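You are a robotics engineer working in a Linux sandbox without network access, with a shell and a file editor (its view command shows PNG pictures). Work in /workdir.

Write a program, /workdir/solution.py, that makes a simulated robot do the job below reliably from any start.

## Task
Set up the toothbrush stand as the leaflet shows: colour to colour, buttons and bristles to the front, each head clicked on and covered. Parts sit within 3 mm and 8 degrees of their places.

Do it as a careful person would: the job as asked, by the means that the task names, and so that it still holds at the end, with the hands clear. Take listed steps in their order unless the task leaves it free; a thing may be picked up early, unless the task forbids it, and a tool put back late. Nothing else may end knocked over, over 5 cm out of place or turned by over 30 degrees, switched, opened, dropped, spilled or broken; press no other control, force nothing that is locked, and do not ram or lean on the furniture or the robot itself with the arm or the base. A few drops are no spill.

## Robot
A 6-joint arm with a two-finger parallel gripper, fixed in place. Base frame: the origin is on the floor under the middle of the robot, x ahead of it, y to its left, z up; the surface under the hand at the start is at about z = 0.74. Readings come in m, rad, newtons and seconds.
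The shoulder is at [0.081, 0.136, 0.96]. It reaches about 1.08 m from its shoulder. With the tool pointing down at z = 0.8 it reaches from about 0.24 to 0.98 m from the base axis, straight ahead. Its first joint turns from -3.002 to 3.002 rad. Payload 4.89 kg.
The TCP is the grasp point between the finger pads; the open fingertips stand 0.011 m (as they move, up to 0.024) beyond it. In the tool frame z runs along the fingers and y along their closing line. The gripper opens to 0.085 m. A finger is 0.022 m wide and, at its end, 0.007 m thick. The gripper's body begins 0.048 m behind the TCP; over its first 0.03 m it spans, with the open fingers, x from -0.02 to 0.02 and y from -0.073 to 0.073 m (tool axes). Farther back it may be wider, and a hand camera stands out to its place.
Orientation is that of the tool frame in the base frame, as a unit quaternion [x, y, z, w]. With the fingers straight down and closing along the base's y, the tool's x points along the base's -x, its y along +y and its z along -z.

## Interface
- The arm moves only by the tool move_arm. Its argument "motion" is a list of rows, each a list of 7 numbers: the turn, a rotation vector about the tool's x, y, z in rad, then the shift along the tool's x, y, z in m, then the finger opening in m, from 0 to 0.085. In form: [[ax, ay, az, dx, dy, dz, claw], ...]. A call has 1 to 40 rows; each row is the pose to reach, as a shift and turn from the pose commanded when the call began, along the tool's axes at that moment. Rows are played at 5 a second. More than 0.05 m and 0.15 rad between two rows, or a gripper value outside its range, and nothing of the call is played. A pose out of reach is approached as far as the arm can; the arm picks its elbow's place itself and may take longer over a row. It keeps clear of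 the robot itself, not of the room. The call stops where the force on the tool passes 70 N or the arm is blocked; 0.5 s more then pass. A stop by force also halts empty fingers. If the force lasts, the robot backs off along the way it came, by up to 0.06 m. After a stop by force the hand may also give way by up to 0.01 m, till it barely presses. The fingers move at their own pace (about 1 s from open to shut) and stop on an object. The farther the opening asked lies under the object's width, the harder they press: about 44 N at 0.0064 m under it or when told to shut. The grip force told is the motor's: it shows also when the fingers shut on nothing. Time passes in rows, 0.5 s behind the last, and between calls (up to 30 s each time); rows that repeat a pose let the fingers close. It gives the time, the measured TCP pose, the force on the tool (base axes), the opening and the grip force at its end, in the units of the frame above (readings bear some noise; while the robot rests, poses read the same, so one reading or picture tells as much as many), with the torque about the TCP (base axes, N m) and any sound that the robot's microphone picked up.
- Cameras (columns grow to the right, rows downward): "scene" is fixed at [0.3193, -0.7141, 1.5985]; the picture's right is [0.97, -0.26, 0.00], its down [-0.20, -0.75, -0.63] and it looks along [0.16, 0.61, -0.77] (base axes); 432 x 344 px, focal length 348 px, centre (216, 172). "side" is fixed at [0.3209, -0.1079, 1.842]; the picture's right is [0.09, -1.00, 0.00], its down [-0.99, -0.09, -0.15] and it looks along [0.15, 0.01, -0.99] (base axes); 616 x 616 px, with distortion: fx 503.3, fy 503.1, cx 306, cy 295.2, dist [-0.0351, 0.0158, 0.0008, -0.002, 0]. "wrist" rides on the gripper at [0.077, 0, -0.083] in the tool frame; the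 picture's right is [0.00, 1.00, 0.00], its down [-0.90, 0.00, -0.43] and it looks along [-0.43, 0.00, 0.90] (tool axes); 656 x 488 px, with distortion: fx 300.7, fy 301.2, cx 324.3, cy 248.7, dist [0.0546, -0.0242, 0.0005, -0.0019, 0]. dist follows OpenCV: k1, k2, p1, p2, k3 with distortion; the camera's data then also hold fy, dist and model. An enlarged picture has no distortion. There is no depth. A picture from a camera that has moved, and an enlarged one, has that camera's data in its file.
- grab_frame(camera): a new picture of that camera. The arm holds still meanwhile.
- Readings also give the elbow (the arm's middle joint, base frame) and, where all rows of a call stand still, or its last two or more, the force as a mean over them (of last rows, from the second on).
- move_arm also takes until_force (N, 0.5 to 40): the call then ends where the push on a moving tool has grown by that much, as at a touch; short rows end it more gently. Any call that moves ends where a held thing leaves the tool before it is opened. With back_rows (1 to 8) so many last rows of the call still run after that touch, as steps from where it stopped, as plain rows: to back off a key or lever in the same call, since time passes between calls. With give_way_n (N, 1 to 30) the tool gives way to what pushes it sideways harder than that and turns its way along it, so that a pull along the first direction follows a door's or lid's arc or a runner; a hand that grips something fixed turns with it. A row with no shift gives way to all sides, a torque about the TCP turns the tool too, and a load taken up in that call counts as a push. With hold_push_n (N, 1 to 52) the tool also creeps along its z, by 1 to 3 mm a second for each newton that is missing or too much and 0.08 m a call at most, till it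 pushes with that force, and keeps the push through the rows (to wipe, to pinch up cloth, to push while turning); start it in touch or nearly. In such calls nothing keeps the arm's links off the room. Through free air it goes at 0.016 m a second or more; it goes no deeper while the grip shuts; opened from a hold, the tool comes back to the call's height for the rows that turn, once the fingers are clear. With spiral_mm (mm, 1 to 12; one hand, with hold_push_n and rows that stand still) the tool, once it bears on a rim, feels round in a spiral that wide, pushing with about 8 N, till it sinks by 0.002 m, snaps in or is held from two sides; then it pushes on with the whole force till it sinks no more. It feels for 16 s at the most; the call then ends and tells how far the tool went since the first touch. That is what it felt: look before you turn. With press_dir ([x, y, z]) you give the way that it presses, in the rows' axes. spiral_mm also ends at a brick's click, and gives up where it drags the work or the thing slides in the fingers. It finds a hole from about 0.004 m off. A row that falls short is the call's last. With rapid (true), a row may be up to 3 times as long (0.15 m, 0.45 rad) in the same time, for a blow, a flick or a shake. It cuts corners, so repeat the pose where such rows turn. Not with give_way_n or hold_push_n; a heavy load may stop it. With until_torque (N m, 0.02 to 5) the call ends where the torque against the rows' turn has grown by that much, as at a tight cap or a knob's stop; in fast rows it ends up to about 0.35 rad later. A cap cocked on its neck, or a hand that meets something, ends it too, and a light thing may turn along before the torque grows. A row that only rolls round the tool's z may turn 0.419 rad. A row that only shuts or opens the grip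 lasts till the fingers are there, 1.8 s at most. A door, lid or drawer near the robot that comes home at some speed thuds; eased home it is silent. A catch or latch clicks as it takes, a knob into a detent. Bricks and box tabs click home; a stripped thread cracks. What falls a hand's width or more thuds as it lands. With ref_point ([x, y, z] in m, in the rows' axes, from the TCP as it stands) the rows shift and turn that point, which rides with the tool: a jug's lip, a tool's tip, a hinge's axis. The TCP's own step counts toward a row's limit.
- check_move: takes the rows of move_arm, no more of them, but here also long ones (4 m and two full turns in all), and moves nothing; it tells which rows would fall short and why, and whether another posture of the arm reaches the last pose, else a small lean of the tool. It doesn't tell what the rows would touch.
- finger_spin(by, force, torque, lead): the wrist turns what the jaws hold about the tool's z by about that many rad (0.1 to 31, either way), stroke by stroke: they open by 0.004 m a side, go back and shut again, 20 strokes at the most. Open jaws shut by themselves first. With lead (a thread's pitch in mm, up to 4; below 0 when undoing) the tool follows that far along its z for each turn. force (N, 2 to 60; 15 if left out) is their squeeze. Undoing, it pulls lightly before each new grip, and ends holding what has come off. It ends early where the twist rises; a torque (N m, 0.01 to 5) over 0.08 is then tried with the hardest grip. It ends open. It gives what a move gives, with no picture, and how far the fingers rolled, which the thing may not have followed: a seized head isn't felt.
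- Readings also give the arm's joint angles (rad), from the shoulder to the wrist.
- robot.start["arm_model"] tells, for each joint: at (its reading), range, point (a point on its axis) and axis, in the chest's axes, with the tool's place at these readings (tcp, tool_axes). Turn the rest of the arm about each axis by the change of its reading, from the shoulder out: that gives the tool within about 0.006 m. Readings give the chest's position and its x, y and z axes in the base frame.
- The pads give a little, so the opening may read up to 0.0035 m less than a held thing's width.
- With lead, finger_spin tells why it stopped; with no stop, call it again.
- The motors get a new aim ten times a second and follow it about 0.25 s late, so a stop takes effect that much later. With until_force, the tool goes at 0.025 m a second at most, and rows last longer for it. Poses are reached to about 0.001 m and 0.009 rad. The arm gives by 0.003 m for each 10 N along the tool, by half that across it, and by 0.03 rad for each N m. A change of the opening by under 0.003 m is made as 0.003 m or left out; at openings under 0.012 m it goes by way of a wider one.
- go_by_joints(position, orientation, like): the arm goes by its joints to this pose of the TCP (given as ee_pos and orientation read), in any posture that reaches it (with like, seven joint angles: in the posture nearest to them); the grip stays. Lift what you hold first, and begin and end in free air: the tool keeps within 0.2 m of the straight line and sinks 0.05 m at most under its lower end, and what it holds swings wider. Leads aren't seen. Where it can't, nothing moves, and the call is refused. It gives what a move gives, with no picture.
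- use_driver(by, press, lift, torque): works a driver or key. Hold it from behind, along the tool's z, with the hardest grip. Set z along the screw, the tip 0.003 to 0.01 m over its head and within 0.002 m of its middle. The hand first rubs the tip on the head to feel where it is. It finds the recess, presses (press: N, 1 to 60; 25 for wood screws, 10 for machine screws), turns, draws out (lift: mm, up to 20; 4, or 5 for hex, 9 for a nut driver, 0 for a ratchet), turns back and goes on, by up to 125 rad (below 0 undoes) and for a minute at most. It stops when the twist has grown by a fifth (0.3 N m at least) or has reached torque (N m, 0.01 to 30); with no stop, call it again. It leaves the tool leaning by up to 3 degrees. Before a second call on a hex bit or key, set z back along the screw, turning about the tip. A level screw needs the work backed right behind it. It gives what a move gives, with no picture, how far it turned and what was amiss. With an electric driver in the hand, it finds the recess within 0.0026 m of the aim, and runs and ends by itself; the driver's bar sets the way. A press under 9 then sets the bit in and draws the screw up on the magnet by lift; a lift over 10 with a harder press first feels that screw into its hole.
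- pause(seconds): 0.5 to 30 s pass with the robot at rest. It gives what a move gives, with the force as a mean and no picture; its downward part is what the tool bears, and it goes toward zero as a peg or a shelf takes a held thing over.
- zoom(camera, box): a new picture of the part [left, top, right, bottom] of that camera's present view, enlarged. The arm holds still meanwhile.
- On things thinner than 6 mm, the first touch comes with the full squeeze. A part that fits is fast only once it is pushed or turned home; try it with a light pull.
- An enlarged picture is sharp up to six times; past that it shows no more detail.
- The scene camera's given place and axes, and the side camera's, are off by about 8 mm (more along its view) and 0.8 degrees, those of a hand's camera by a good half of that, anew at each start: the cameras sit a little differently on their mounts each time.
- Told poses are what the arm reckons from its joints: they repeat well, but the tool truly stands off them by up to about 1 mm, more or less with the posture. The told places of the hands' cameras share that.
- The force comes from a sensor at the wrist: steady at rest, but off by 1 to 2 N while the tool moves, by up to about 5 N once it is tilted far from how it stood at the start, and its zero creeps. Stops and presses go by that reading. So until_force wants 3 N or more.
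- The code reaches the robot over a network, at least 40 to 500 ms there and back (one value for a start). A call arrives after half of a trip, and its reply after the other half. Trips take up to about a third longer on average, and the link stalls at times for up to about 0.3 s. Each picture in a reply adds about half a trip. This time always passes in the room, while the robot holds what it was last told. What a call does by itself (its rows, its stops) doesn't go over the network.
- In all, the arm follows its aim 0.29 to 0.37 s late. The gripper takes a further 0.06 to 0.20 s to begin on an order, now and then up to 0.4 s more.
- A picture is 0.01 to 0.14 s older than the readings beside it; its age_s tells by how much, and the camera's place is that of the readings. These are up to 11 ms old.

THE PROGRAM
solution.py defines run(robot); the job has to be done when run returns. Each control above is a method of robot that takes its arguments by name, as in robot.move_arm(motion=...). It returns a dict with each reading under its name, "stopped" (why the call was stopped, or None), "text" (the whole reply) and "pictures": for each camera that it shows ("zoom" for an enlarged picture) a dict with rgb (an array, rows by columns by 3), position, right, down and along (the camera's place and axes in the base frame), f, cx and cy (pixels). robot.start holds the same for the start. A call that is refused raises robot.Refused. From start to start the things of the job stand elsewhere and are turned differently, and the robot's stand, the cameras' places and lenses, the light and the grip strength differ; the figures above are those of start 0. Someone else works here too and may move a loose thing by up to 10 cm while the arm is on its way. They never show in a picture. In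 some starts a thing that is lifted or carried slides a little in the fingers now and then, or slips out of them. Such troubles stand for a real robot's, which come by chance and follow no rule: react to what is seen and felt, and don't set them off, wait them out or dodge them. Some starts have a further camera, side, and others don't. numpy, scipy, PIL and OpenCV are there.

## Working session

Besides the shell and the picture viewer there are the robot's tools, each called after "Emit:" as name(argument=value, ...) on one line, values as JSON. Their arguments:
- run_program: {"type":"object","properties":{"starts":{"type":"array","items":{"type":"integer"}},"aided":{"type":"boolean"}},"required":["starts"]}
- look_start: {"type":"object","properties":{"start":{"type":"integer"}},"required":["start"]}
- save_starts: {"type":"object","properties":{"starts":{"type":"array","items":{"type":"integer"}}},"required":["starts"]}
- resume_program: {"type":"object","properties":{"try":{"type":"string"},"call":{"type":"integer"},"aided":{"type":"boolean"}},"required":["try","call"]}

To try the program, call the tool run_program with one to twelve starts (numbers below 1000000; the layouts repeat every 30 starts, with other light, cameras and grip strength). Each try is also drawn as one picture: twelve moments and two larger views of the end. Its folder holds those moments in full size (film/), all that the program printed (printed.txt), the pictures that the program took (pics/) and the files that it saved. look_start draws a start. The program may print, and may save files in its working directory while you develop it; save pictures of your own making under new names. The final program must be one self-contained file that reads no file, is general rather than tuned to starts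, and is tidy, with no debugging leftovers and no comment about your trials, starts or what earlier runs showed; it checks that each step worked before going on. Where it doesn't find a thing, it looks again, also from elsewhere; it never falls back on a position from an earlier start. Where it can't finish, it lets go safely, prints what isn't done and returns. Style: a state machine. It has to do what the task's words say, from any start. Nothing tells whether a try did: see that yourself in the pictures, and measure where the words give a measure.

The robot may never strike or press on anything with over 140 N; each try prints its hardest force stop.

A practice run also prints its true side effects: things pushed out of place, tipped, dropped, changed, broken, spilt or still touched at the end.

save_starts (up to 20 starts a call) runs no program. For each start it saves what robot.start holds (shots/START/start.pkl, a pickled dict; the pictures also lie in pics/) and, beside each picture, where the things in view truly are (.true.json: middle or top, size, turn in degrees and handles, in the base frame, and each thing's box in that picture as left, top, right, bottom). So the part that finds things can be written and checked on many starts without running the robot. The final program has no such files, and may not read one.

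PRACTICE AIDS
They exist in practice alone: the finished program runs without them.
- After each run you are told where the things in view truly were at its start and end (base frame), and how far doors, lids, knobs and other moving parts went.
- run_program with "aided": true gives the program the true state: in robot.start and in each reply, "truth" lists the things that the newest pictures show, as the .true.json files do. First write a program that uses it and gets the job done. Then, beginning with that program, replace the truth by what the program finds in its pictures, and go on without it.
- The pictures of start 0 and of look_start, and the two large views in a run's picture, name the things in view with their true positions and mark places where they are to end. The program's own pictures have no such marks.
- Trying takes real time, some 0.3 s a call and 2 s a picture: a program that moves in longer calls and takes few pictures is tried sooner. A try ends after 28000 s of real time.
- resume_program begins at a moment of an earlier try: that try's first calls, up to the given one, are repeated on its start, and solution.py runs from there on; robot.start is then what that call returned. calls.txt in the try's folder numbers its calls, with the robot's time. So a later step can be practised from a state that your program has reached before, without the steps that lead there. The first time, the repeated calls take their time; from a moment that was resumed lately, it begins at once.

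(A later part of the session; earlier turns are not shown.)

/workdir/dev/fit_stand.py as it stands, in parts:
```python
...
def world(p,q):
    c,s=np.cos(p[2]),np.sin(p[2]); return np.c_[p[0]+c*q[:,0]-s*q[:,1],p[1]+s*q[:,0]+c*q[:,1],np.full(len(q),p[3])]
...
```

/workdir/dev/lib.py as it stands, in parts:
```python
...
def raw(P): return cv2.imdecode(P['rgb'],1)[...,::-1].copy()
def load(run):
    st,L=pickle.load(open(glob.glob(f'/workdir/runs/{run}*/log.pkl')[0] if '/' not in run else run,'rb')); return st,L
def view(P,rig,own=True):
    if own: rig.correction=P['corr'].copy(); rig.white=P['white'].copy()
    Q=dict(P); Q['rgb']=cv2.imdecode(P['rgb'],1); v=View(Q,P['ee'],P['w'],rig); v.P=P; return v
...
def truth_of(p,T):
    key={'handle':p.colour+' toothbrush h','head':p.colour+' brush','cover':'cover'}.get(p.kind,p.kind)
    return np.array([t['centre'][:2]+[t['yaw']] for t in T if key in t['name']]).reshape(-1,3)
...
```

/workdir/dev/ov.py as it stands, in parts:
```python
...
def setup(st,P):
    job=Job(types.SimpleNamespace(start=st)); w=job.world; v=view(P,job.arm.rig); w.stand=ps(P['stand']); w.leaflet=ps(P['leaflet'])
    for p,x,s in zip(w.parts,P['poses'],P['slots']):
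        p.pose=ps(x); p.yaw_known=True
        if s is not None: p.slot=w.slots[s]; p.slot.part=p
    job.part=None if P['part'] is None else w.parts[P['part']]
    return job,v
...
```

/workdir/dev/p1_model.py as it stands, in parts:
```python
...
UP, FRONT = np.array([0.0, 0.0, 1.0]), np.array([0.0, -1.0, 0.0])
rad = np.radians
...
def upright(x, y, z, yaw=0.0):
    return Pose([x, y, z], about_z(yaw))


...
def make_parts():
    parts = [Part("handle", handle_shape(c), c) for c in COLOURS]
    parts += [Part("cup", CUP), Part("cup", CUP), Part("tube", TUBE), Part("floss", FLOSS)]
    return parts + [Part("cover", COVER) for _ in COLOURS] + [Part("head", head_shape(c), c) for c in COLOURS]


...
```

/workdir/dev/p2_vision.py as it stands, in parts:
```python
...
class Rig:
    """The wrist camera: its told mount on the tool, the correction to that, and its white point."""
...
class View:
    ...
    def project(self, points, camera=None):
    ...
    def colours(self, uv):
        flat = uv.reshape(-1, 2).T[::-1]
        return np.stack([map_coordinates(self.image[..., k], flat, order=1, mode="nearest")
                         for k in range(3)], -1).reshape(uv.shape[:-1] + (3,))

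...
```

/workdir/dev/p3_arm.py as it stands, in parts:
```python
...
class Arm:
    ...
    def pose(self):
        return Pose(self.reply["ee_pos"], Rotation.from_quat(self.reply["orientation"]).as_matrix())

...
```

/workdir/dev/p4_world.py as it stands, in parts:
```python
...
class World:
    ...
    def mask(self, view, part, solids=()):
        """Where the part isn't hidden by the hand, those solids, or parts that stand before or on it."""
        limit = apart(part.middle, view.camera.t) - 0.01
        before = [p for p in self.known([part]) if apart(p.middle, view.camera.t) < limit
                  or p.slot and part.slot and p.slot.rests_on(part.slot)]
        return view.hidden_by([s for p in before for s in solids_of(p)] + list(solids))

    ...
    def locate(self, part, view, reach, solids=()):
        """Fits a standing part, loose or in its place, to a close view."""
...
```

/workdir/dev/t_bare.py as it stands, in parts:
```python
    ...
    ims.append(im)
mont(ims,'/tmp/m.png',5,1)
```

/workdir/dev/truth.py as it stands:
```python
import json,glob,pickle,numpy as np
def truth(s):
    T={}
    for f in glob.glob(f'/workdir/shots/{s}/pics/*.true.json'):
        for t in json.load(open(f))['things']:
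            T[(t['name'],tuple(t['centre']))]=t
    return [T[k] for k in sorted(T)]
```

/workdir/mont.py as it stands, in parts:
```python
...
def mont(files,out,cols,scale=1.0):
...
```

Emit:
run_program(starts=[33,37,39,40,43,44,45,47], aided=true)

```text
start 33: the program ran to its end; ended at 679 s after 362 calls; force stops 0; side effects: none; picture: runs/023_start33/film.png
truly, at the start (base frame, m): toothbrush stand middle [0.587, -0.121, 0.754], turned -85.0 degrees; red toothbrush handle middle [0.433, 0.028, 0.818], turned -80.0 degrees; head cover middle [0.403, -0.269, 0.756], turned 174.0 degrees; yellow toothbrush handle middle [0.635, 0.128, 0.818], turned -88.0 degrees; head cover middle [0.53, -0.374, 0.756], turned -74.0 degrees; green toothbrush handle middle [0.586, 0.095, 0.818], turned -29.0 degrees; head cover middle [0.566, -0.435, 0.756], turned -102.0 degrees; blue toothbrush handle middle [0.424, 0.116, 0.818], turned -78.0 degrees; head cover middle [0.475, -0.356, 0.756], turned -142.0 degrees; rinse cup middle [0.762, 0.262, 0.779], turned -115.0 degrees; toothpaste tube middle [0.476, 0.212, 0.8], turned -108.0 degrees; floss pot middle [0.387, -0.39, 0.764], turned 133.0 degrees; rinse cup middle [0.533, -0.514, 0.779], turned 51.0 degrees; red brush head middle [0.626, -0.43, 0.786], turned -96.0 degrees; yellow brush head middle [0.636, -0.343, 0.786], turned -96.0 degrees; green brush head middle [0.622, -0.474, 0.786], turned -96.0 degrees
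truly, at the end (base frame, m): toothbrush stand middle [0.587, -0.121, 0.754], turned -85.0 degrees; red toothbrush handle middle [0.543, -0.041, 0.826], turned -84.0 degrees; head cover middle [0.545, -0.041, 0.941], turned -106.0 degrees; yellow toothbrush handle middle [0.548, -0.096, 0.826], turned -85.0 degrees; head cover middle [0.549, -0.097, 0.942], turned -69.0 degrees; green toothbrush handle middle [0.553, -0.153, 0.826], turned -81.0 degrees; head cover middle [0.566, -0.435, 0.756], turned -102.0 degrees; blue toothbrush handle middle [0.558, -0.208, 0.826], turned -85.0 degrees; head cover middle [0.56, -0.208, 0.942], turned -77.0 degrees; rinse cup middle [0.625, -0.206, 0.787], turned -170.0 degrees; toothpaste tube middle [0.615, -0.094, 0.808], turned -85.0 degrees; floss pot middle [0.619, -0.144, 0.772], turned 122.0 degrees; rinse cup middle [0.609, -0.031, 0.787], turned 100.0 degrees; red brush head middle [0.543, -0.041, 0.919], turned -84.0 degrees; yellow brush head middle [0.548, -0.096, 0.919], turned -84.0 degrees; green brush head middle [0.622, -0.474, 0.786], turned -96.0 degrees
Not done: green head, cover on the green head
pictures 134 real 778 s

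start 37: the program ran to its end; ended at 809 s after 424 calls; force stops 0; side effects: none; picture: runs/023_start37/film.png
truly, at the start (base frame, m): toothbrush stand middle [0.617, -0.09, 0.754], turned 108.0 degrees; red toothbrush handle middle [0.466, 0.171, 0.818], turned -84.0 degrees; head cover middle [0.503, -0.295, 0.756], turned -66.0 degrees; yellow toothbrush handle middle [0.602, 0.127, 0.818], turned -135.0 degrees; head cover middle [0.494, -0.35, 0.756], turned -112.0 degrees; green toothbrush handle middle [0.487, 0.239, 0.818], turned -59.0 degrees; head cover middle [0.488, -0.411, 0.756], turned -70.0 degrees; blue toothbrush handle middle [0.448, 0.071, 0.818], turned -103.0 degrees; head cover middle [0.482, -0.501, 0.756], turned -112.0 degrees; rinse cup middle [0.429, -0.023, 0.779], turned -143.0 degrees; toothpaste tube middle [0.809, 0.16, 0.8], turned 45.0 degrees; floss pot middle [0.563, -0.496, 0.764], turned 104.0 degrees; rinse cup middle [0.79, -0.116, 0.779], turned 26.0 degrees; red brush head middle [0.586, -0.385, 0.786], turned -80.0 degrees; yellow brush head middle [0.571, -0.298, 0.786], turned -80.0 degrees; green brush head middle [0.593, -0.428, 0.786], turned -80.0 degrees
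truly, at the end (base frame, m): toothbrush stand middle [0.617, -0.09, 0.754], turned 108.0 degrees; red toothbrush handle middle [0.678, -0.158, 0.826], turned 107.0 degrees; head cover middle [0.676, -0.159, 0.941], turned 27.0 degrees; yellow toothbrush handle middle [0.661, -0.106, 0.826], turned 104.0 degrees; head cover middle [0.659, -0.106, 0.942], turned -34.0 degrees; green toothbrush handle middle [0.643, -0.052, 0.826], turned 108.0 degrees; head cover middle [0.642, -0.053, 0.942], turned 8.0 degrees; blue toothbrush handle middle [0.626, 0.001, 0.826], turned 105.0 degrees; head cover middle [0.625, 0.001, 0.941], turned 132.0 degrees; rinse cup middle [0.562, -0.015, 0.787], turned -125.0 degrees; toothpaste tube middle [0.595, -0.123, 0.808], turned -71.0 degrees; floss pot middle [0.581, -0.075, 0.772], turned -99.0 degrees; rinse cup middle [0.615, -0.183, 0.787], turned 13.0 degrees; red brush head middle [0.678, -0.158, 0.919], turned 110.0 degrees; yellow brush head middle [0.661, -0.106, 0.919], turned 109.0 degrees; green brush head middle [0.643, -0.052, 0.919], turned 110.0 degrees
verify: the red handle is off by 0.5 mm and 5 degrees
carry: the arm was stopped (stopped in row 11: the held thing left the tool; the commanded pose is now the measured one)
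The stand is set up.
pictures 133 real 907 s

start 39: the program ran to its end; ended at 761 s after 349 calls; force stops 0; side effects: none; picture: runs/023_start39/film.png
truly, at the start (base frame, m): toothbrush stand middle [0.705, -0.108, 0.754], turned -87.0 degrees; red toothbrush handle middle [0.707, 0.154, 0.818], turned -110.0 degrees; head cover middle [0.599, -0.251, 0.756], turned -113.0 degrees; yellow toothbrush handle middle [0.759, 0.1, 0.818], turned -123.0 degrees; head cover middle [0.67, -0.335, 0.756], turned -120.0 degrees; green toothbrush handle middle [0.635, 0.194, 0.818], turned -78.0 degrees; head cover middle [0.585, -0.348, 0.756], turned -97.0 degrees; blue toothbrush handle middle [0.64, 0.133, 0.818], turned -134.0 degrees; head cover middle [0.655, -0.41, 0.756], turned 6.0 degrees; rinse cup middle [0.758, 0.264, 0.779], turned 166.0 degrees; toothpaste tube middle [0.679, 0.284, 0.8], turned 16.0 degrees; floss pot middle [0.8, -0.412, 0.764], turned -77.0 degrees; rinse cup middle [0.674, -0.605, 0.779], turned 105.0 degrees; red brush head middle [0.736, -0.434, 0.786], turned -94.0 degrees; yellow brush head middle [0.742, -0.346, 0.786], turned -94.0 degrees; green brush head middle [0.732, -0.478, 0.786], turned -94.0 degrees
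truly, at the end (base frame, m): toothbrush stand middle [0.705, -0.108, 0.754], turned -87.0 degrees; red toothbrush handle middle [0.664, -0.025, 0.826], turned -85.0 degrees; head cover middle [0.666, -0.025, 0.941], turned -6.0 degrees; yellow toothbrush handle middle [0.667, -0.081, 0.826], turned -87.0 degrees; head cover middle [0.668, -0.081, 0.941], turned 17.0 degrees; green toothbrush handle middle [0.669, -0.138, 0.826], turned -87.0 degrees; head cover middle [0.671, -0.138, 0.941], turned 40.0 degrees; blue toothbrush handle middle [0.672, -0.194, 0.826], turned -87.0 degrees; head cover middle [0.673, -0.194, 0.941], turned 114.0 degrees; rinse cup middle [0.731, -0.019, 0.787], turned 138.0 degrees; toothpaste tube middle [0.733, -0.081, 0.808], turned -87.0 degrees; floss pot middle [0.736, -0.132, 0.772], turned -120.0 degrees; rinse cup middle [0.739, -0.195, 0.787], turned 138.0 degrees; red brush head middle [0.664, -0.025, 0.919], turned -86.0 degrees; yellow brush head middle [0.667, -0.081, 0.919], turned -86.0 degrees; green brush head middle [0.669, -0.138, 0.919], turned -87.0 degrees
The stand is set up.
pictures 112 real 857 s

start 40: the program ran to its end; ended at 598 s after 342 calls; force stops 0; side effects: none; picture: runs/023_start40/film.png
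truly, at the start (base frame, m): toothbrush stand middle [0.644, -0.01, 0.754], turned -87.0 degrees; red toothbrush handle middle [0.486, 0.232, 0.818], turned -82.0 degrees; head cover middle [0.568, -0.218, 0.756], turned -91.0 degrees; yellow toothbrush handle middle [0.671, 0.222, 0.818], turned -123.0 degrees; head cover middle [0.453, -0.126, 0.756], turned -124.0 degrees; green toothbrush handle middle [0.596, 0.242, 0.818], turned -82.0 degrees; head cover middle [0.522, -0.209, 0.756], turned -58.0 degrees; blue toothbrush handle middle [0.477, 0.15, 0.818], turned -131.0 degrees; head cover middle [0.606, -0.394, 0.756], turned 174.0 degrees; rinse cup middle [0.47, 0.071, 0.779], turned 97.0 degrees; toothpaste tube middle [0.445, 0.342, 0.8], turned -87.0 degrees; floss pot middle [0.627, -0.465, 0.764], turned -115.0 degrees; rinse cup middle [0.747, -0.329, 0.779], turned 38.0 degrees; red brush head middle [0.823, -0.273, 0.786], turned -89.0 degrees; yellow brush head middle [0.822, -0.185, 0.786], turned -89.0 degrees; green brush head middle [0.824, -0.317, 0.786], turned -89.0 degrees
truly, at the end (base frame, m): toothbrush stand middle [0.644, -0.01, 0.754], turned -87.0 degrees; red toothbrush handle middle [0.602, 0.072, 0.826], turned -86.0 degrees; head cover middle [0.603, 0.072, 0.941], turned -57.0 degrees; yellow toothbrush handle middle [0.606, 0.015, 0.826], turned -86.0 degrees; head cover middle [0.607, 0.015, 0.941], turned -88.0 degrees; green toothbrush handle middle [0.608, -0.04, 0.826], turned -89.0 degrees; head cover middle [0.61, -0.041, 0.941], turned -10.0 degrees; blue toothbrush handle middle [0.612, -0.096, 0.826], turned -87.0 degrees; head cover middle [0.613, -0.096, 0.941], turned -138.0 degrees; rinse cup middle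 [0.668, 0.079, 0.787], turned 136.0 degrees; toothpaste tube middle [0.673, 0.016, 0.808], turned -86.0 degrees; floss pot middle [0.676, -0.034, 0.772], turned -141.0 degrees; rinse cup middle [0.679, -0.096, 0.787], turned 42.0 degrees; red brush head middle [0.602, 0.072, 0.919], turned -87.0 degrees; yellow brush head middle [0.606, 0.015, 0.919], turned -85.0 degrees; green brush head middle [0.608, -0.04, 0.919], turned -86.0 degrees
The stand is set up.
pictures 112 real 720 s

start 43: the program ran to its end; ended at 874 s after 456 calls; force stops 0; side effects: none; picture: runs/023_start43/film.png
truly, at the start (base frame, m): toothbrush stand middle [0.67, 0.003, 0.754], turned -93.0 degrees; red toothbrush handle middle [0.613, 0.271, 0.818], turned -94.0 degrees; head cover middle [0.566, -0.197, 0.756], turned 21.0 degrees; yellow toothbrush handle middle [0.814, 0.203, 0.818], turned -144.0 degrees; head cover middle [0.682, -0.183, 0.756], turned -76.0 degrees; green toothbrush handle middle [0.756, 0.34, 0.818], turned -56.0 degrees; head cover middle [0.617, -0.275, 0.756], turned -121.0 degrees; blue toothbrush handle middle [0.559, 0.101, 0.818], turned -79.0 degrees; head cover middle [0.624, -0.406, 0.756], turned -97.0 degrees; rinse cup middle [0.902, -0.017, 0.779], turned -60.0 degrees; toothpaste tube middle [0.819, 0.003, 0.8], turned 21.0 degrees; floss pot middle [0.826, -0.438, 0.764], turned -100.0 degrees; rinse cup middle [0.698, -0.255, 0.779], turned 135.0 degrees; red brush head middle [0.791, -0.287, 0.786], turned -86.0 degrees; yellow brush head middle [0.784, -0.199, 0.786], turned -86.0 degrees; green brush head middle [0.794, -0.331, 0.786], turned -86.0 degrees
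truly, at the end (base frame, m): toothbrush stand middle [0.67, -0.006, 0.754], turned -91.0 degrees; red toothbrush handle middle [0.636, 0.078, 0.826], turned -91.0 degrees; head cover middle [0.635, 0.022, 0.942], turned 50.0 degrees; yellow toothbrush handle middle [0.634, 0.023, 0.826], turned -91.0 degrees; head cover middle [0.637, 0.078, 0.941], turned 13.0 degrees; green toothbrush handle middle [0.633, -0.034, 0.826], turned -91.0 degrees; head cover middle [0.635, -0.034, 0.941], turned -77.0 degrees; blue toothbrush handle middle [0.632, -0.089, 0.826], turned -91.0 degrees; head cover middle [0.633, -0.09, 0.941], turned -68.0 degrees; rinse cup middle [0.702, 0.081, 0.787], turned -54.0 degrees; toothpaste tube middle [0.701, 0.019, 0.808], turned -92.0 degrees; floss pot middle [0.7, -0.032, 0.772], turned -131.0 degrees; rinse cup middle [0.699, -0.095, 0.787], turned 9.0 degrees; red brush head middle [0.636, 0.078, 0.919], turned -91.0 degrees; yellow brush head middle [0.634, 0.023, 0.92], turned -89.0 degrees; green brush head middle [0.633, -0.034, 0.919], turned -90.0 degrees
aim: the place for the cup isn't where it was
carry: the arm was stopped (stopped in row 11: the held thing left the tool; the commanded pose is now the measured one)
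The stand is set up.
pictures 159 real 980 s

start 44: the program ran to its end; ended at 860 s after 431 calls; force stops 0; side effects: none; picture: runs/023_start44/film.png
truly, at the start (base frame, m): toothbrush stand middle [0.727, -0.137, 0.754], turned -90.0 degrees; red toothbrush handle middle [0.551, -0.017, 0.818], turned -76.0 degrees; head cover middle [0.545, -0.278, 0.756], turned -106.0 degrees; yellow toothbrush handle middle [0.701, 0.046, 0.818], turned -102.0 degrees; head cover middle [0.597, -0.361, 0.756], turned 134.0 degrees; green toothbrush handle middle [0.755, 0.22, 0.818], turned -103.0 degrees; head cover middle [0.646, -0.433, 0.756], turned -63.0 degrees; blue toothbrush handle middle [0.603, 0.006, 0.818], turned -86.0 degrees; head cover middle [0.698, -0.496, 0.756], turned 153.0 degrees; rinse cup middle [0.775, 0.055, 0.779], turned -177.0 degrees; toothpaste tube middle [0.669, 0.111, 0.8], turned 126.0 degrees; floss pot middle [0.661, -0.363, 0.764], turned 6.0 degrees; rinse cup middle [0.592, -0.093, 0.779], turned 31.0 degrees; red brush head middle [0.792, -0.434, 0.786], turned -85.0 degrees; yellow brush head middle [0.785, -0.346, 0.786], turned -85.0 degrees; green brush head middle [0.796, -0.478, 0.786], turned -85.0 degrees
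truly, at the end (base frame, m): toothbrush stand middle [0.728, -0.137, 0.754], turned -90.0 degrees; red toothbrush handle middle [0.69, -0.054, 0.826], turned -90.0 degrees; head cover middle [0.692, -0.054, 0.941], turned 14.0 degrees; yellow toothbrush handle middle [0.691, -0.11, 0.826], turned -90.0 degrees; head cover middle [0.692, -0.11, 0.941], turned -105.0 degrees; green toothbrush handle middle [0.691, -0.165, 0.826], turned -89.0 degrees; head cover middle [0.693, -0.165, 0.941], turned 59.0 degrees; blue toothbrush handle middle [0.691, -0.222, 0.826], turned -89.0 degrees; head cover middle [0.693, -0.222, 0.941], turned -161.0 degrees; rinse cup middle [0.758, -0.225, 0.787], turned -176.0 degrees; toothpaste tube middle [0.757, -0.112, 0.808], turned -90.0 degrees; floss pot middle [0.758, -0.163, 0.772], turned 20.0 degrees; rinse cup middle [0.757, -0.049, 0.787], turned 46.0 degrees; red brush head middle [0.69, -0.054, 0.919], turned -87.0 degrees; yellow brush head middle [0.691, -0.11, 0.919], turned -86.0 degrees; green brush head middle [0.691, -0.165, 0.919], turned -88.0 degrees
grasp: the fingers didn't shut on the floss
carry: the arm was stopped (stopped in row 9: the held thing left the tool; the commanded pose is now the measured one)
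The stand is set up.
pictures 141 real 986 s

start 45: the program ran to its end; ended at 719 s after 389 calls; force stops 0; side effects: dental green on the floor; picture: runs/023_start45/film.png
truly, at the start (base frame, m): toothbrush stand middle [0.67, -0.075, 0.754], turned -97.0 degrees; red toothbrush handle middle [0.539, 0.212, 0.818], turned -64.0 degrees; head cover middle [0.626, -0.291, 0.756], turned -114.0 degrees; yellow toothbrush handle middle [0.664, 0.146, 0.818], turned -101.0 degrees; head cover middle [0.541, -0.186, 0.756], turned -86.0 degrees; green toothbrush handle middle [0.581, 0.278, 0.818], turned -87.0 degrees; head cover middle [0.558, -0.318, 0.756], turned 109.0 degrees; blue toothbrush handle middle [0.515, 0.146, 0.818], turned -79.0 degrees; head cover middle [0.571, -0.384, 0.756], turned -111.0 degrees; rinse cup middle [0.525, 0.031, 0.779], turned 137.0 degrees; toothpaste tube middle [0.732, 0.358, 0.8], turned 36.0 degrees; floss pot middle [0.504, -0.114, 0.764], turned -19.0 degrees; rinse cup middle [0.706, -0.493, 0.779], turned -148.0 degrees; red brush head middle [0.705, -0.337, 0.786], turned -105.0 degrees; yellow brush head middle [0.728, -0.252, 0.786], turned -105.0 degrees; green brush head middle [0.693, -0.379, 0.786], turned -105.0 degrees
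truly, at the end (base frame, m): toothbrush stand middle [0.67, -0.075, 0.754], turned -97.0 degrees; red toothbrush handle middle [0.644, 0.013, 0.826], turned -92.0 degrees; head cover middle [0.638, -0.043, 0.942], turned -46.0 degrees; yellow toothbrush handle middle [0.636, -0.043, 0.826], turned -96.0 degrees; head cover middle [0.646, 0.012, 0.941], turned -78.0 degrees; green toothbrush handle middle [0.206, 0.087, 0.014], turned 50.0 degrees; head cover middle [0.624, -0.155, 0.941], turned 146.0 degrees; blue toothbrush handle middle [0.622, -0.155, 0.826], turned -97.0 degrees; head cover middle [0.571, -0.384, 0.756], turned -111.0 degrees; rinse cup middle [0.71, 0.008, 0.787], turned 145.0 degrees; toothpaste tube middle [0.702, -0.054, 0.808], turned -97.0 degrees; floss pot middle [0.696, -0.104, 0.772], turned -71.0 degrees; rinse cup middle [0.688, -0.167, 0.787], turned -125.0 degrees; red brush head middle [0.644, 0.012, 0.919], turned -97.0 degrees; yellow brush head middle [0.637, -0.043, 0.919], turned -96.0 degrees; green brush head middle [0.693, -0.379, 0.786], turned -105.0 degrees
carry: the arm was stopped (stopped in row 10: the held thing left the tool; the commanded pose is now the measured one)
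choose: no part for the green handle is in sight
choose: no part for the green handle is in sight
choose: no part for the green handle is in sight
choose: no part for the green handle is in sight
Not done: green handle, green head, cover on the green head
pictures 145 real 806 s

start 47: the program ran to its end; ended at 1007 s after 540 calls; force stops 0; side effects: none; picture: runs/023_start47/film.png
truly, at the start (base frame, m): toothbrush stand middle [0.554, 0.045, 0.754], turned 12.0 degrees; red toothbrush handle middle [0.431, 0.342, 0.818], turned -92.0 degrees; head cover middle [0.379, -0.105, 0.756], turned -26.0 degrees; yellow toothbrush handle middle [0.473, 0.198, 0.818], turned -128.0 degrees; head cover middle [0.348, -0.194, 0.756], turned -70.0 degrees; green toothbrush handle middle [0.379, 0.397, 0.818], turned -85.0 degrees; head cover middle [0.422, -0.193, 0.756], turned 179.0 degrees; blue toothbrush handle middle [0.498, 0.26, 0.818], turned -67.0 degrees; head cover middle [0.487, -0.261, 0.756], turned -59.0 degrees; rinse cup middle [0.564, 0.257, 0.779], turned -78.0 degrees; toothpaste tube middle [0.535, 0.376, 0.8], turned 150.0 degrees; floss pot middle [0.461, -0.412, 0.764], turned 132.0 degrees; rinse cup middle [0.671, -0.108, 0.779], turned -97.0 degrees; red brush head middle [0.586, -0.275, 0.786], turned -97.0 degrees; yellow brush head middle [0.597, -0.187, 0.786], turned -97.0 degrees; green brush head middle [0.58, -0.318, 0.786], turned -97.0 degrees
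truly, at the end (base frame, m): toothbrush stand middle [0.554, 0.045, 0.754], turned 12.0 degrees; red toothbrush handle middle [0.48, -0.009, 0.826], turned 13.0 degrees; head cover middle [0.48, -0.007, 0.941], turned 0.0 degrees; yellow toothbrush handle middle [0.535, 0.003, 0.826], turned 12.0 degrees; head cover middle [0.644, 0.027, 0.941], turned -88.0 degrees; green toothbrush handle middle [0.59, 0.014, 0.826], turned 12.0 degrees; head cover middle [0.535, 0.004, 0.941], turned 161.0 degrees; blue toothbrush handle middle [0.645, 0.025, 0.826], turned 53.0 degrees; head cover middle [0.589, 0.016, 0.941], turned -63.0 degrees; rinse cup middle [0.634, 0.092, 0.787], turned -37.0 degrees; toothpaste tube middle [0.524, 0.07, 0.808], turned -168.0 degrees; floss pot middle [0.573, 0.079, 0.772], turned -172.0 degrees; rinse cup middle [0.462, 0.056, 0.787], turned -75.0 degrees; red brush head middle [0.48, -0.009, 0.919], turned 11.0 degrees; yellow brush head middle [0.535, 0.003, 0.919], turned 12.0 degrees; green brush head middle [0.59, 0.014, 0.919], turned 14.0 degrees
verify: the blue handle is off by 0.6 mm and 14 degrees
verify: the blue handle is off by 0.9 mm and 13 degrees
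verify: the blue handle is off by 0.5 mm and 13 degrees
aim: the cover can't be made out in the fingers
aim: the cover can't be made out in the fingers
The stand is set up.
pictures 170 real 1174 s
```

```bash
cd /workdir && awk '{print $3}' /tmp/mem.txt | sort -n | tail -1; grep -n "== INSPECT green head" runs/023_start33/dbg.txt | head -3; sed -n '/== INSPECT green head/,/== INSPECT blue head/p' runs/023_start33/dbg.txt | grep -v "play\|there?\| read " | cut -c1-200 | head -30; echo ------; sed -n '/== INSPECT blue handle/,/== INSPECT red head/p' runs/023_start47/dbg.txt | grep -v "play\|there?\| read \|==\|held\| stand " | cut -c1-200
```

```text
2640
460:[225] == INSPECT green head t 440.3000
473:[230] == INSPECT green head t 446.8000
486:[235] == INSPECT green head t 452.6000
[225] == INSPECT green head t 440.3000
[227]    locate green head moved [ 2.9704 -1.1633] at [ 0.6259 -0.4778] yaw 0.0 share 0.5467 41 colour 0.9502
[227]    front -96.5669 0.6046 0.8637
[227] == APPROACH green head t 444.1000
[227]    plan 0.0620  az -6.5669 tilt 0.0000
[230]    locate green head moved [-1.1947  3.5087] at [ 0.6247 -0.4743] yaw -96.6 share 0.4951 51 colour 0.8573
[230] == CHOOSE green head t 446.8000
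[230] == INSPECT green head t 446.8000
[232]    locate green head moved [ 1.258  -3.7292] at [ 0.626 -0.478] yaw -96.6 share 0.5065 39 colour 0.9731
[232]    front -97.0377 0.6293 0.8553
[232] == APPROACH green head t 449.9000
[232]    plan 0.0620  az -7.0377 tilt 0.0000
[235]    locate green head moved [-1.4015  3.6913] at [ 0.6246 -0.4743] yaw -97.0 share 0.5922 61 colour 0.8490
[235] == CHOOSE green head t 452.6000
[235] == INSPECT green head t 452.6000
[237]    locate green head moved [ 1.28   -3.7494] at [ 0.6258 -0.4781] yaw -97.0 share 0.5263 40 colour 0.9832
[237]    front -96.9333 0.5870 0.8539
[237] == APPROACH green head t 455.8000
[237]    plan 0.0620  az -6.9333 tilt 0.0000
[240]    locate green head moved [-1.2332  3.9289] at [ 0.6246 -0.4742] yaw -96.9 share 0.6505 67 colour 0.8379
[240] == CHOOSE green head t 458.5000
[240] == INSPECT green head t 458.5000
[242]    locate green head moved [ 1.1086 -3.754 ] at [ 0.6257 -0.4779] yaw -96.9 share 0.6234 48 colour 0.9664
[242]    front -96.5712 0.5699 0.8475
[242] == APPROACH green head t 461.6000
[242]    plan 0.0620  az -6.5712 tilt 0.0000
[245]    locate green head moved [-0.9988  3.4669] at [ 0.6247 -0.4744] yaw -96.6 share 0.5631 58 colour 0.8411
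[245] == CHOOSE green head t 464.3000
[245] == INSPECT green head t 464.3000
[247]    locate green head moved [ 1.0431 -3.5945] at [ 0.6258 -0.478 ] yaw -96.6 share 0.5455 42 colour 0.9673
------
[182]    locate blue handle moved [-0.652  -0.5082] at [0.4982 0.2597] yaw 0.0 share 0.7475 151 colour 0.7155
[182]    front -66.9422 0.9156 0.9976
[182]    plan 0.1140  az -11.9422 tilt 15.0000
[185]    locate blue handle moved [0.1908 0.0736] at [0.4984 0.2598] yaw -66.9 share 0.7985 107 colour 0.6924
[191]    TRUE blue toothbrush handle [0.645 0.026 1.013] 12.0000 {'tilt': 0, 'foot_top_z': [0.935, 1.092]}
[193]    TRUE blue toothbrush handle [0.644 0.026 0.865] 11.0000 {'tilt': 0, 'foot_top_z': [0.787, 0.944]}
[194]    left -0.6979 True
[198]    TRUE blue toothbrush handle [0.644 0.025 0.826] 11.0000 {'tilt': 0, 'foot_top_z': [0.748, 0.905]}
[198]    locate blue handle moved [ 0.3994 -0.4661] at [0.6445 0.0248] yaw 11.5 share 0.5494 89 colour 0.5144
[198]    front 84.3927 0.5623 0.2820
[200]    locate blue handle moved [-0.0406  0.2832] at [0.6445 0.0251] yaw 84.4 share 0.8333 135 colour 0.6115
[200]    front 121.6038 0.2769 0.8366
[202]    locate blue handle moved [-0.5692 -0.3411] at [0.6439 0.0248] yaw 84.4 share 0.7037 114 colour 0.6726
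[202]    front -2.8498 0.7035 0.6983
[202]    VERIFY blue handle off 0.5646 lean 0.0000 angle 14.4283 seated True
[202]    plan 0.1140  az 52.1502 tilt 15.0000
[205]    locate blue handle moved [0.4148 0.3358] at [0.6443 0.0251] yaw -2.8 share 0.6916 74 colour 0.4686
[214]    left -0.7447 True
[218]    locate blue handle moved [ 1.2461 -0.5459] at [0.6452 0.0249] yaw 11.6 share 0.6420 104 colour 0.5156
[218]    front 68.9222 0.5349 0.5218
[220]    locate blue handle moved [ 0.3387 -0.0555] at [0.6455 0.0248] yaw 68.9 share 0.7702 124 colour 0.5756
[220]    front -24.2605 0.6328 0.2554
[222]    locate blue handle moved [-0.706   0.3826] at [0.6448 0.0252] yaw -24.3 share 0.7099 115 colour 0.6492
[222]    front -1.5706 0.8243 0.6806
[222]    VERIFY blue handle off 0.9056 lean 0.0000 angle 13.1845 seated True
[222]    plan 0.1140  az 53.4294 tilt 15.0000
[225]    locate blue handle moved [0.534  0.0316] at [0.6454 0.0252] yaw -1.6 share 0.6636 71 colour 0.5515
[234]    left -0.7127 True
[238]    locate blue handle moved [ 0.524  -0.3333] at [0.6446 0.0252] yaw 11.6 share 0.6211 100 colour 0.5090
[238]    front 82.4021 0.7048 0.3162
[240]    locate blue handle moved [-0.021   0.1622] at [0.6446 0.0253] yaw 82.4 share 0.7840 127 colour 0.5246
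[240]    front -10.5479 0.6461 0.4763
[242]    locate blue handle moved [-0.7832 -0.2393] at [0.6438 0.0251] yaw -10.5 share 0.6852 111 colour 0.6748
[242]    front -0.9711 0.8354 0.6685
[242]    VERIFY blue handle off 0.4969 lean 0.0000 angle 12.5813 seated True
[242]    plan 0.1140  az 54.0289 tilt 15.0000
[245]    locate blue handle moved [0.4688 0.4033] at [0.6443 0.0255] yaw -1.0 share 0.7196 77 colour 0.4753
[254]    left -0.3864 True
[258]    locate blue handle moved [0.8092 0.1679] at [0.6449 0.0255] yaw 11.6 share 0.6235 101 colour 0.4993
[258]    front 3.6477 0.4772 0.9928
[258]    VERIFY blue handle off 0.8264 lean 0.0000 angle 7.9607 seated True
```

```bash
cd /workdir && for s in 37 43 44 45; do echo "--- $s"; grep -B7 -A1 "TROUBLE" runs/023_start$s/dbg.txt | grep -v "there?" | cut -c1-210; grep -A22 "TROUBLE CARRY" runs/023_start$s/dbg.txt | grep TRUE | cut -c1-200; done
```

```text
--- 37
[162] == GRASP green handle t 305.8000
[163]    play 3 {'until_force': 6} [0.4868 0.238  0.929 ] e [-0.4  0.2  0.2] F [0.6, 0.3, 1.0] w 0.0385 g 0.1000  
[164]    play 16 {'until_force': 5} [0.4871 0.2376 0.8542] e [-0.1 -0.2  0.1] F [0.2, 0.1, 2.0] w 0.0385 g 0.1000  
[165]    play 2  [0.4871 0.2376 0.8543] e [-0.  -0.1  0.1] F [0.3, 0.3, 2.3] w 0.0279 g 41.0000  
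[166]    play 3  [0.4871 0.2379 0.8687] e [-0.   0.2 -0.5] F [0.6, 0.1, -0.5] w 0.0279 g 40.8000  
[166] == CARRY green handle t 315.2000
[167]    play 24  [0.5231 0.1716 1.041 ] e [-64.8 121.6  -0.8] F [0.4, 0.1, 1.3] w 0.0220 g 0.0000 stopped in row 11: the held thing left the tool; t  thud
[167] !! TROUBLE CARRY the arm was stopped (stopped in row 11: the held thing left the tool; the commanded pose is now the measured one)
[167] == RECOVER green handle t 318.0000
[171]    TRUE green toothbrush handle [0.551 0.298 0.754] 159.0000 {'tilt': 90, 'foot_top_z': [0.737, 0.771]}
--- 43
[67]    play 3  [ 0.6978 -0.2549  0.8231] e [-0.1 -0.1 -0. ] F [0.3, 0.6, -1.2] w 0.0552 g 22.4000  
[67] == CARRY right cup t 132.0000
[68]    play 9  [ 0.6949 -0.0855  0.9585] e [0.1 0.5 0.1] F [0.5, 0.0, -0.6] w 0.0552 g 21.9000  
[68] == AIM right cup t 134.8000
[69]    TRUE rinse cup [ 0.695 -0.086  0.929] 147.0000 {'tilt': 0, 'foot_top_z': [0.89, 0.968]}
[69]    held cup | foot [-0.4  0.4  0.3] turn [0.  0.1] share 0.88 210 | foot [-0.4  0.4  0.3] turn [0.  0.1] share 0.87 209 | foot [-0.4  0.4  0.3] turn [0.  0.1] share 0.87 209
[69]    stand [ 1.6208 -2.7617  0.    ] 0.0937 0.1579 15
[69] !! TROUBLE AIM the place for the cup isn't where it was
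[69] == RECOVER right cup t 134.8000
--
[114] == GRASP right cup t 228.2000
[115]    play 8 {'until_force': 6} [0.5704 0.4297 0.8415] e [ 0.1 -0.4 -0.1] F [0.6, 0.3, 0.1] w 0.0713 g 0.0000  
[116]    play 8 {'until_force': 5} [0.5706 0.4301 0.8082] e [ 0.3 -0.   0.3] F [0.5, 0.5, -1.0] w 0.0713 g 0.0000  
[117]    play 2  [0.5706 0.4302 0.8083] e [0.2 0.1 0.3] F [0.6, 0.8, 1.7] w 0.0552 g 22.7000  
[118]    play 3  [0.5704 0.4299 0.8224] e [ 0.  -0.2 -0.6] F [0.5, 0.3, -1.2] w 0.0552 g 21.8000  
[118] == CARRY right cup t 239.8000
[119]    play 20  [0.6212 0.2238 0.995 ] e [-78.  318.9  36.7] F [0.7, 0.8, -0.4] w 0.0515 g 0.0000 stopped in row 11: the held thing left the tool; t  thud
[119] !! TROUBLE CARRY the arm was stopped (stopped in row 11: the held thing left the tool; the commanded pose is now the measured one)
[119] == RECOVER right cup t 242.7000
[123]    TRUE rinse cup [0.599 0.515 0.766] -7.0000 {'tilt': 87, 'foot_top_z': [0.727, 0.805]}
--- 44
[69]    locate floss moved [-1.043   1.0944] at [ 0.6605 -0.3628] yaw 0.0 share 0.9409 175 colour 0.9462
[69] == GRASP floss t 138.4000
[70]    play 6 {'until_force': 6} [ 0.6606 -0.363   0.8165] e [ 0.1 -0.2 -0.2] F [0.0, 0.7, -0.2] w 0.0480 g 0.1000  
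[71]    play 7 {'until_force': 5} [ 0.661  -0.3629  0.788 ] e [ 0.5 -0.1  0.5] F [-0.5, 0.0, -0.3] w 0.0480 g 0.0000  
[72]    play 2  [ 0.6609 -0.3631  0.7875] e [ 0.3 -0.3 -0.2] F [-0.2, 0.0, -0.5] w 0.0321 g 0.0000  
[73]    play 2  [ 0.6609 -0.3632  0.7875] e [ 0.3 -0.4 -0.2] F [0.1, -0.2, -0.3] w 0.0288 g 0.1000  
[73] !! TROUBLE GRASP the fingers didn't shut on the floss
[73] == RECOVER floss t 147.5000
--
[278] == GRASP blue head t 513.9000
[279]    play 4 {'until_force': 6} [ 0.7877 -0.3906  0.8537] e [-0.3 -0.1  0.3] F [-0.2, 0.4, -0.5] w 0.0211 g 0.1000  
[280]    play 10 {'until_force': 5} [ 0.7876 -0.3903  0.8112] e [-0.4  0.2 -0.3] F [-0.6, 0.1, -0.5] w 0.0211 g 0.1000  
[281]    play 2  [ 0.7876 -0.3904  0.8113] e [-0.3  0.  -0.1] F [0.0, 0.1, -0.5] w 0.0108 g 38.8000  
[282]    play 3  [ 0.7876 -0.3903  0.8263] e [-0.3  0.1 -0.1] F [-0.7, 0.8, -1.0] w 0.0108 g 39.2000  
[282] == CARRY blue head t 523.1000
[283]    play 11  [ 0.7191 -0.2723  1.0466] e [ 29.5 -49.9   0.3] F [0.1, 0.8, -0.7] w 0.0000 g 28.7000 stopped in row 9: the held thing left the tool; th  thud
[283] !! TROUBLE CARRY the arm was stopped (stopped in row 9: the held thing left the tool; the commanded pose is now the measured one)
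[283] == RECOVER blue head t 525.6000
--- 45
[141] == GRASP green handle t 270.6000
[142]    play 3 {'until_force': 6} [0.5819 0.2774 0.929 ] e [ 0.4 -0.1 -0.1] F [-0.2, 0.2, 0.8] w 0.0380 g 0.0000  
[143]    play 16 {'until_force': 5} [0.5816 0.2772 0.8544] e [ 0.1 -0.3  0.1] F [-0.2, -0.5, 1.2] w 0.0380 g 0.1000  
[144]    play 2  [0.5817 0.2771 0.8545] e [ 0.1 -0.2  0.1] F [-0.3, 0.0, 1.1] w 0.0275 g 25.8000  
[145]    play 3  [0.5815 0.2771 0.8695] e [-0.1 -0.2  0.1] F [-0.1, -0.1, -0.9] w 0.0275 g 25.8000  
[145] == CARRY green handle t 280.8000
[146]    play 15  [0.609  0.0627 1.0494] e [-21.  161.6  -0.1] F [-0.5, 0.2, 0.8] w 0.0220 g 0.1000 stopped in row 10: the held thing left the tool; t  thud
[146] !! TROUBLE CARRY the arm was stopped (stopped in row 10: the held thing left the tool; the commanded pose is now the measured one)
[146] == RECOVER green handle t 283.5000
[150]    TRUE green toothbrush handle [0.206 0.087 0.014] 50.0000 {'tilt': 90, 'foot_top_z': [-0.001, 0.029]}
```

```bash
cd /workdir
cat > dev/pics.py <<'EOF'
from lib import *
ims=[]
for a in sys.argv[3:]:
    run,calls=a.split(':'); st,L=load(run)
    for c in calls.split(','):
        P=min(L,key=lambda P:abs(P['call']-int(c))); im=raw(P); cv2.putText(im,'%d %s'%(P['call'],P['tag'][:24]),(4,18),0,.6,(0,0,0),2); ims.append(im)
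mont(ims,'/tmp/m.png',int(sys.argv[1]),float(sys.argv[2]))
EOF
cd dev; python3 pics.py 3 0.8 023_start47:182,198,200,202,238,258; grep " read green head" ../runs/023_start33/dbg.txt; sed -n '/^\[3[6-9]\]/,/^\[68\]/p' ../runs/023_start43/dbg.txt | grep -v "there?\| read \|held" | cut -c1-170
```

```text
[15]    read green head (0.8, [0.629, -0.478, 0.776], 0) (0.72, [0.626, -0.474, 0.786], 0)
[36]    read green head (0.74, [0.623, -0.477, 0.776], 0) (0.91, [0.621, -0.474, 0.786], 0)
[36] calibrated 8 (array([0.67  , 0.0029, 0.7401]), np.float64(-93.0626277514433), 0.0001200930907443561) [ 0.0012  0.0007  0.0023  0.0056 -0.007   0.0047]
[36] == CHOOSE None t 60.9000
[36] == INSPECT left cup t 60.9000
[36] == APPROACH left cup t 60.9000
[36]    plan 0.0680  az -15.0000 tilt 0.0000
[37]    play 9  [ 0.9056 -0.0182  0.9062] e [-0.4  0.6  0.3] F [0.3, 1.2, -1.1] w 0.0713 g 0.1000  
[39]    locate cup moved [-3.2389  1.9115] at [ 0.9028 -0.0169] yaw 0.0 share 0.9100 283 colour 0.6826
[39] == GRASP left cup t 74.7000
[40]    play 6 {'until_force': 6} [ 0.9025 -0.0169  0.8421] e [-0.3  0.   0.2] F [1.4, 0.7, -0.9] w 0.0713 g 0.1000  
[41]    play 8 {'until_force': 5} [ 0.9026 -0.0168  0.8078] e [-0.2  0.1 -0.3] F [0.9, 0.9, -0.3] w 0.0713 g 0.0000  
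[42]    play 2  [ 0.9028 -0.0169  0.8082] e [ 0.1 -0.   0.2] F [0.4, 0.9, -1.2] w 0.0549 g 17.6000  
[43]    play 3  [ 0.9029 -0.0169  0.8227] e [ 0.2 -0.  -0.3] F [0.6, 0.6, -1.5] w 0.0549 g 18.0000  
[43] == CARRY left cup t 84.3000
[44]    play 11  [0.7053 0.0898 0.9953] e [0.6 0.6 0.1] F [0.9, 0.4, -1.2] w 0.0542 g 18.1000  
[44] == AIM left cup t 88.1000
[45]    TRUE rinse cup [0.705 0.09  0.966] -52.0000 {'tilt': 1, 'foot_top_z': [0.927, 1.006]}
[45]    stand [-0.4849  0.765   0.    ] 0.0380 1.0000 168
[46]    play 9  [0.705  0.0891 0.854 ] e [ 0.2 -0.5  0.2] F [0.6, 0.0, -0.3] w 0.0542 g 17.6000  
[46] == AIM left cup t 91.8000
[47]    TRUE rinse cup [0.705 0.089 0.825] -52.0000 {'tilt': 0, 'foot_top_z': [0.786, 0.864]}
[47]    stand [-0.6103  0.5493  0.    ] 0.0416 1.0000 80
[47] == INSERT left cup t 91.8000
[48]    play 18 {'until_force': 4} [0.7043 0.086  0.8178] e [-0.3 -3.3  5.8] F [-0.3, -8.2, -1.3] w 0.0549 g 21.3000 stopped in row 17: the force on the tool changed b 
[48]    left 1.8202 True
[48] == RELEASE left cup t 96.8000
[49]    play 2  [0.704  0.0852 0.8173] e [-0.3 -0.8 -0.5] F [0.5, 0.9, -0.5] w 0.0713 g 0.0000  
[50]    play 5  [0.7037 0.0885 0.8808] e [-0.6  2.5  0. ] F [0.9, 1.5, -0.9] w 0.0713 g 0.1000  
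[50] == VERIFY left cup t 101.0000
[51]    TRUE toothbrush stand [ 0.67  -0.006  0.754] -91.0000 {'tilt': 0, 'foot_top_z': [0.74, 0.768]}
[51]    TRUE rinse cup [0.702 0.081 0.787] -54.0000 {'tilt': 0, 'foot_top_z': [0.748, 0.826]}
[51]    locate cup moved [-2.7315 -4.5635] at [0.7013 0.0851] yaw 11.9 share 0.1324 36 colour 0.3316
[52]    play 5  [0.6351 0.0946 0.9406] e [0.1 0.  0.6] F [1.1, 0.2, -0.5] w 0.0713 g 0.1000  
[53]    locate cup moved [-1.8844 -4.4387] at [0.7022 0.0853] yaw 11.9 share 0.1604 43 colour 0.4341
[54]    play 11  [0.6654 0.0319 0.9398] e [ 0.1 -0.5 -0.2] F [1.5, 1.5, -0.5] w 0.0713 g 0.0000  
[55]    locate cup moved [-0.3241 -4.4572] at [0.7038 0.0852] yaw 11.9 share 0.2285 61 colour 0.5965
[56]    play 21  [0.6742 0.1518 0.9402] e [ 0.4 -0.1  0.2] F [0.3, 0.4, 0.1] w 0.0713 g 0.1000  
[57]    locate cup moved [-2.2203 -4.2796] at [0.7019 0.0854] yaw 11.9 share 0.1866 50 colour 0.5427
[58]    play 18  [0.7703 0.1085 0.94  ] e [-0.3 -0.2 -0. ] F [-0.7, 0.7, -1.4] w 0.0713 g 0.1000  
[59]    locate cup moved [-4.5814 -4.3866] at [0.6995 0.0853] yaw 11.9 share 0.2090 56 colour 0.4803
[59]    VERIFY left cup off 0.0000 lean 0.0000 angle 0.0000 seated True
[59] == CHOOSE left cup t 116.6000
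[59] == INSPECT right cup t 116.6000
[59] == APPROACH right cup t 116.6000
[59]    plan 0.0680  az -30.0000 tilt 0.0000
[60]    play 20  [ 0.7051 -0.2226  0.8744] e [-0.1  0.7 -0. ] F [1.1, 1.1, -0.5] w 0.0713 g 0.1000  
[61]    play 3  [ 0.6986 -0.257   0.8681] e [-0.1 -0.4  0.2] F [0.7, 1.0, -0.8] w 0.0713 g 0.0000  
[63]    locate cup moved [-0.7397  1.9304] at [ 0.6979 -0.2547] yaw 0.0 share 0.8176 260 colour 0.7232
[63] == GRASP right cup t 123.3000
[64]    play 3 {'until_force': 6} [ 0.6978 -0.2548  0.8421] e [-0.1 -0.1  0.2] F [1.2, 0.8, -0.4] w 0.0713 g 0.1000  
[65]    play 8 {'until_force': 5} [ 0.6978 -0.2549  0.8082] e [-0.1 -0.2  0.1] F [0.3, 0.3, -0.4] w 0.0713 g 0.2000  
[66]    play 2  [ 0.6978 -0.2549  0.8084] e [-0.1 -0.1  0.3] F [0.1, 0.7, -0.6] w 0.0552 g 22.2000  
[67]    play 3  [ 0.6978 -0.2549  0.8231] e [-0.1 -0.1 -0. ] F [0.3, 0.6, -1.2] w 0.0552 g 22.4000  
[67] == CARRY right cup t 132.0000
[68]    play 9  [ 0.6949 -0.0855  0.9585] e [0.1 0.5 0.1] F [0.5, 0.0, -0.6] w 0.0552 g 21.9000  
```

View /tmp/m.png

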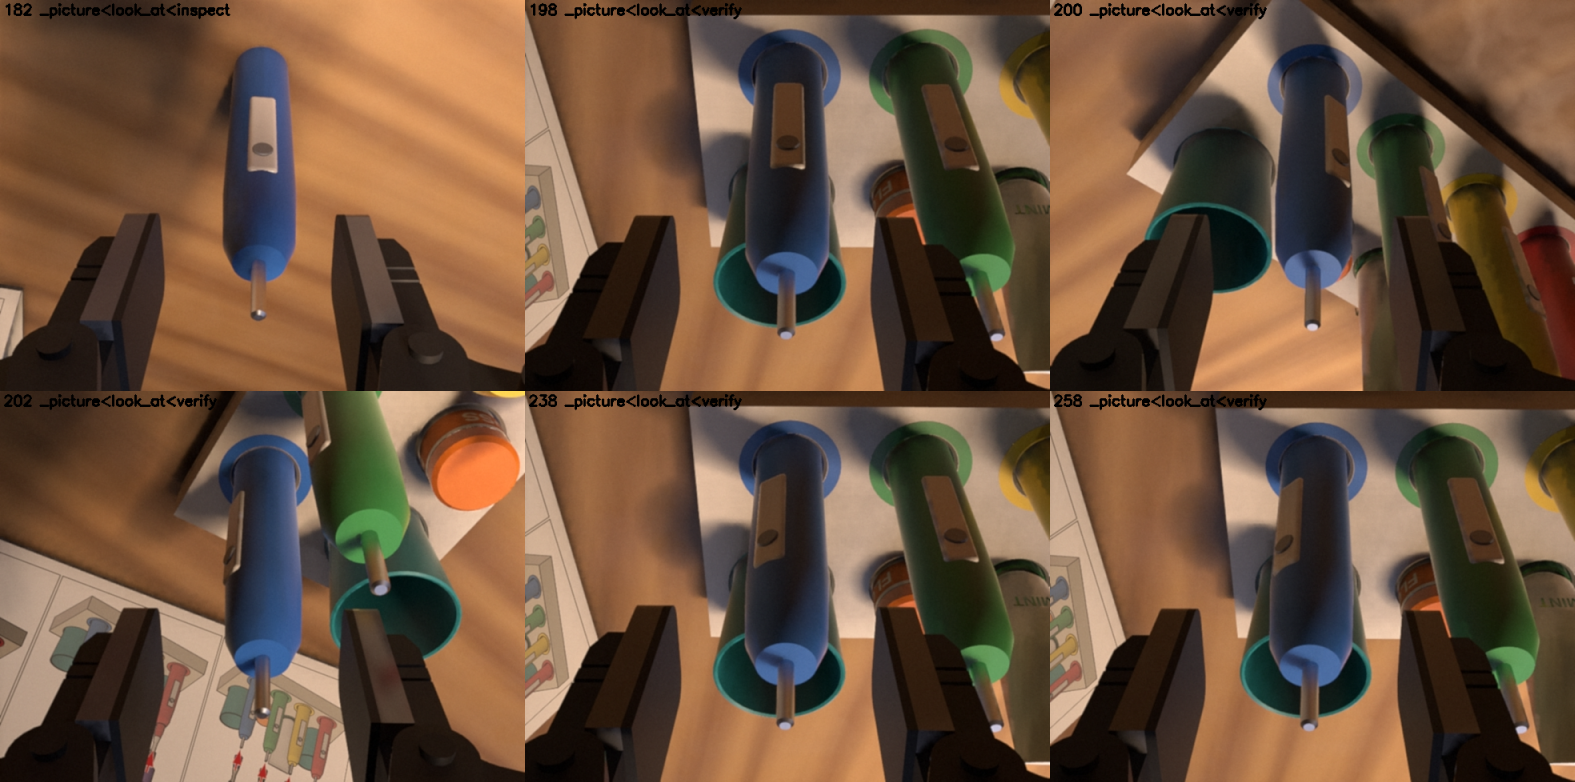

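```bash
cd /workdir/dev && cat > mk_btn.py <<'EOF'
from ov import *
import lib,multiprocessing as mp
lib.__dict__['dbg']=lambda *a:None
def one(run):
    st,L=load(run); out=[]
    for P in L:
        if P['part'] is None or not P.get('truth') or not any(k in P['tag'] for k in('look_at<inspect','look_at<verify','look_at<approach')): continue
        p=make_parts()[P['part']]
        if p.kind not in('handle','head'): continue
        job,v=setup(st,P); p=job.part; p.yaw_known=False; t=truth_of(p,P['truth'])
        if not len(t): continue
        f=job.world.locate(p,v,.008)
        if f.good: out.append(dict(run=run,call=P['call'],tag=P['tag'].split('<')[-1],part=P['part'],pose=(f.pose.t,f.pose.R),yaw=t[0,2],mask=f.mask.astype(np.uint8),P=P,st={k:st[k] for k in('ee_pos','orientation')}|{'pictures':{'wrist':st['pictures']['wrist']}}))
    for o in out[1:]: o['st']=out[0]['st']
    return out
if __name__=='__main__':
    runs=[r.split('/')[-2] for a in sys.argv[1:] for r in sorted(glob.glob(f'/workdir/runs/{a}*/log.pkl'))]
    with mp.Pool(2) as p: D=sum(p.map(one,runs),[])
    pickle.dump(D,open('/tmp/btn.pkl','wb')); print(len(D))
EOF
python3 mk_btn.py 019 022 023 && cat > t_unw.py <<'EOF'
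from lib import *
D=pickle.load(open('/tmp/btn.pkl','rb')); parts=make_parts(); ims=[]
sel=[d for d in D if d['part']<4 and d['run'] in('023_start47','022_start32') and d['tag']!='approach'][:24]
for d in sel:
    v=view(d['P'],Rig(d['st'])); pose=upright(*d['pose'][0],rad(d['yaw'])); a=rad(np.arange(-180,0,1.)); z=np.arange(.12,.02,-.0005)
    pts=pose(np.c_[np.cos(a),np.sin(a),0*a]*.0146+np.outer(z,UP)[:,None]); im=v.colours(v.project(pts)).astype(np.uint8)[...,::-1].copy()
    for zz in range(20,121,10): cv2.putText(im,str(zz),(0,int((120-zz)*2)+3),0,.28,(255,255,255),1)
    ims.append(im)
mont(ims,'/tmp/m.png',8,1)
EOF
python3 t_unw.py
```

```text
458
```

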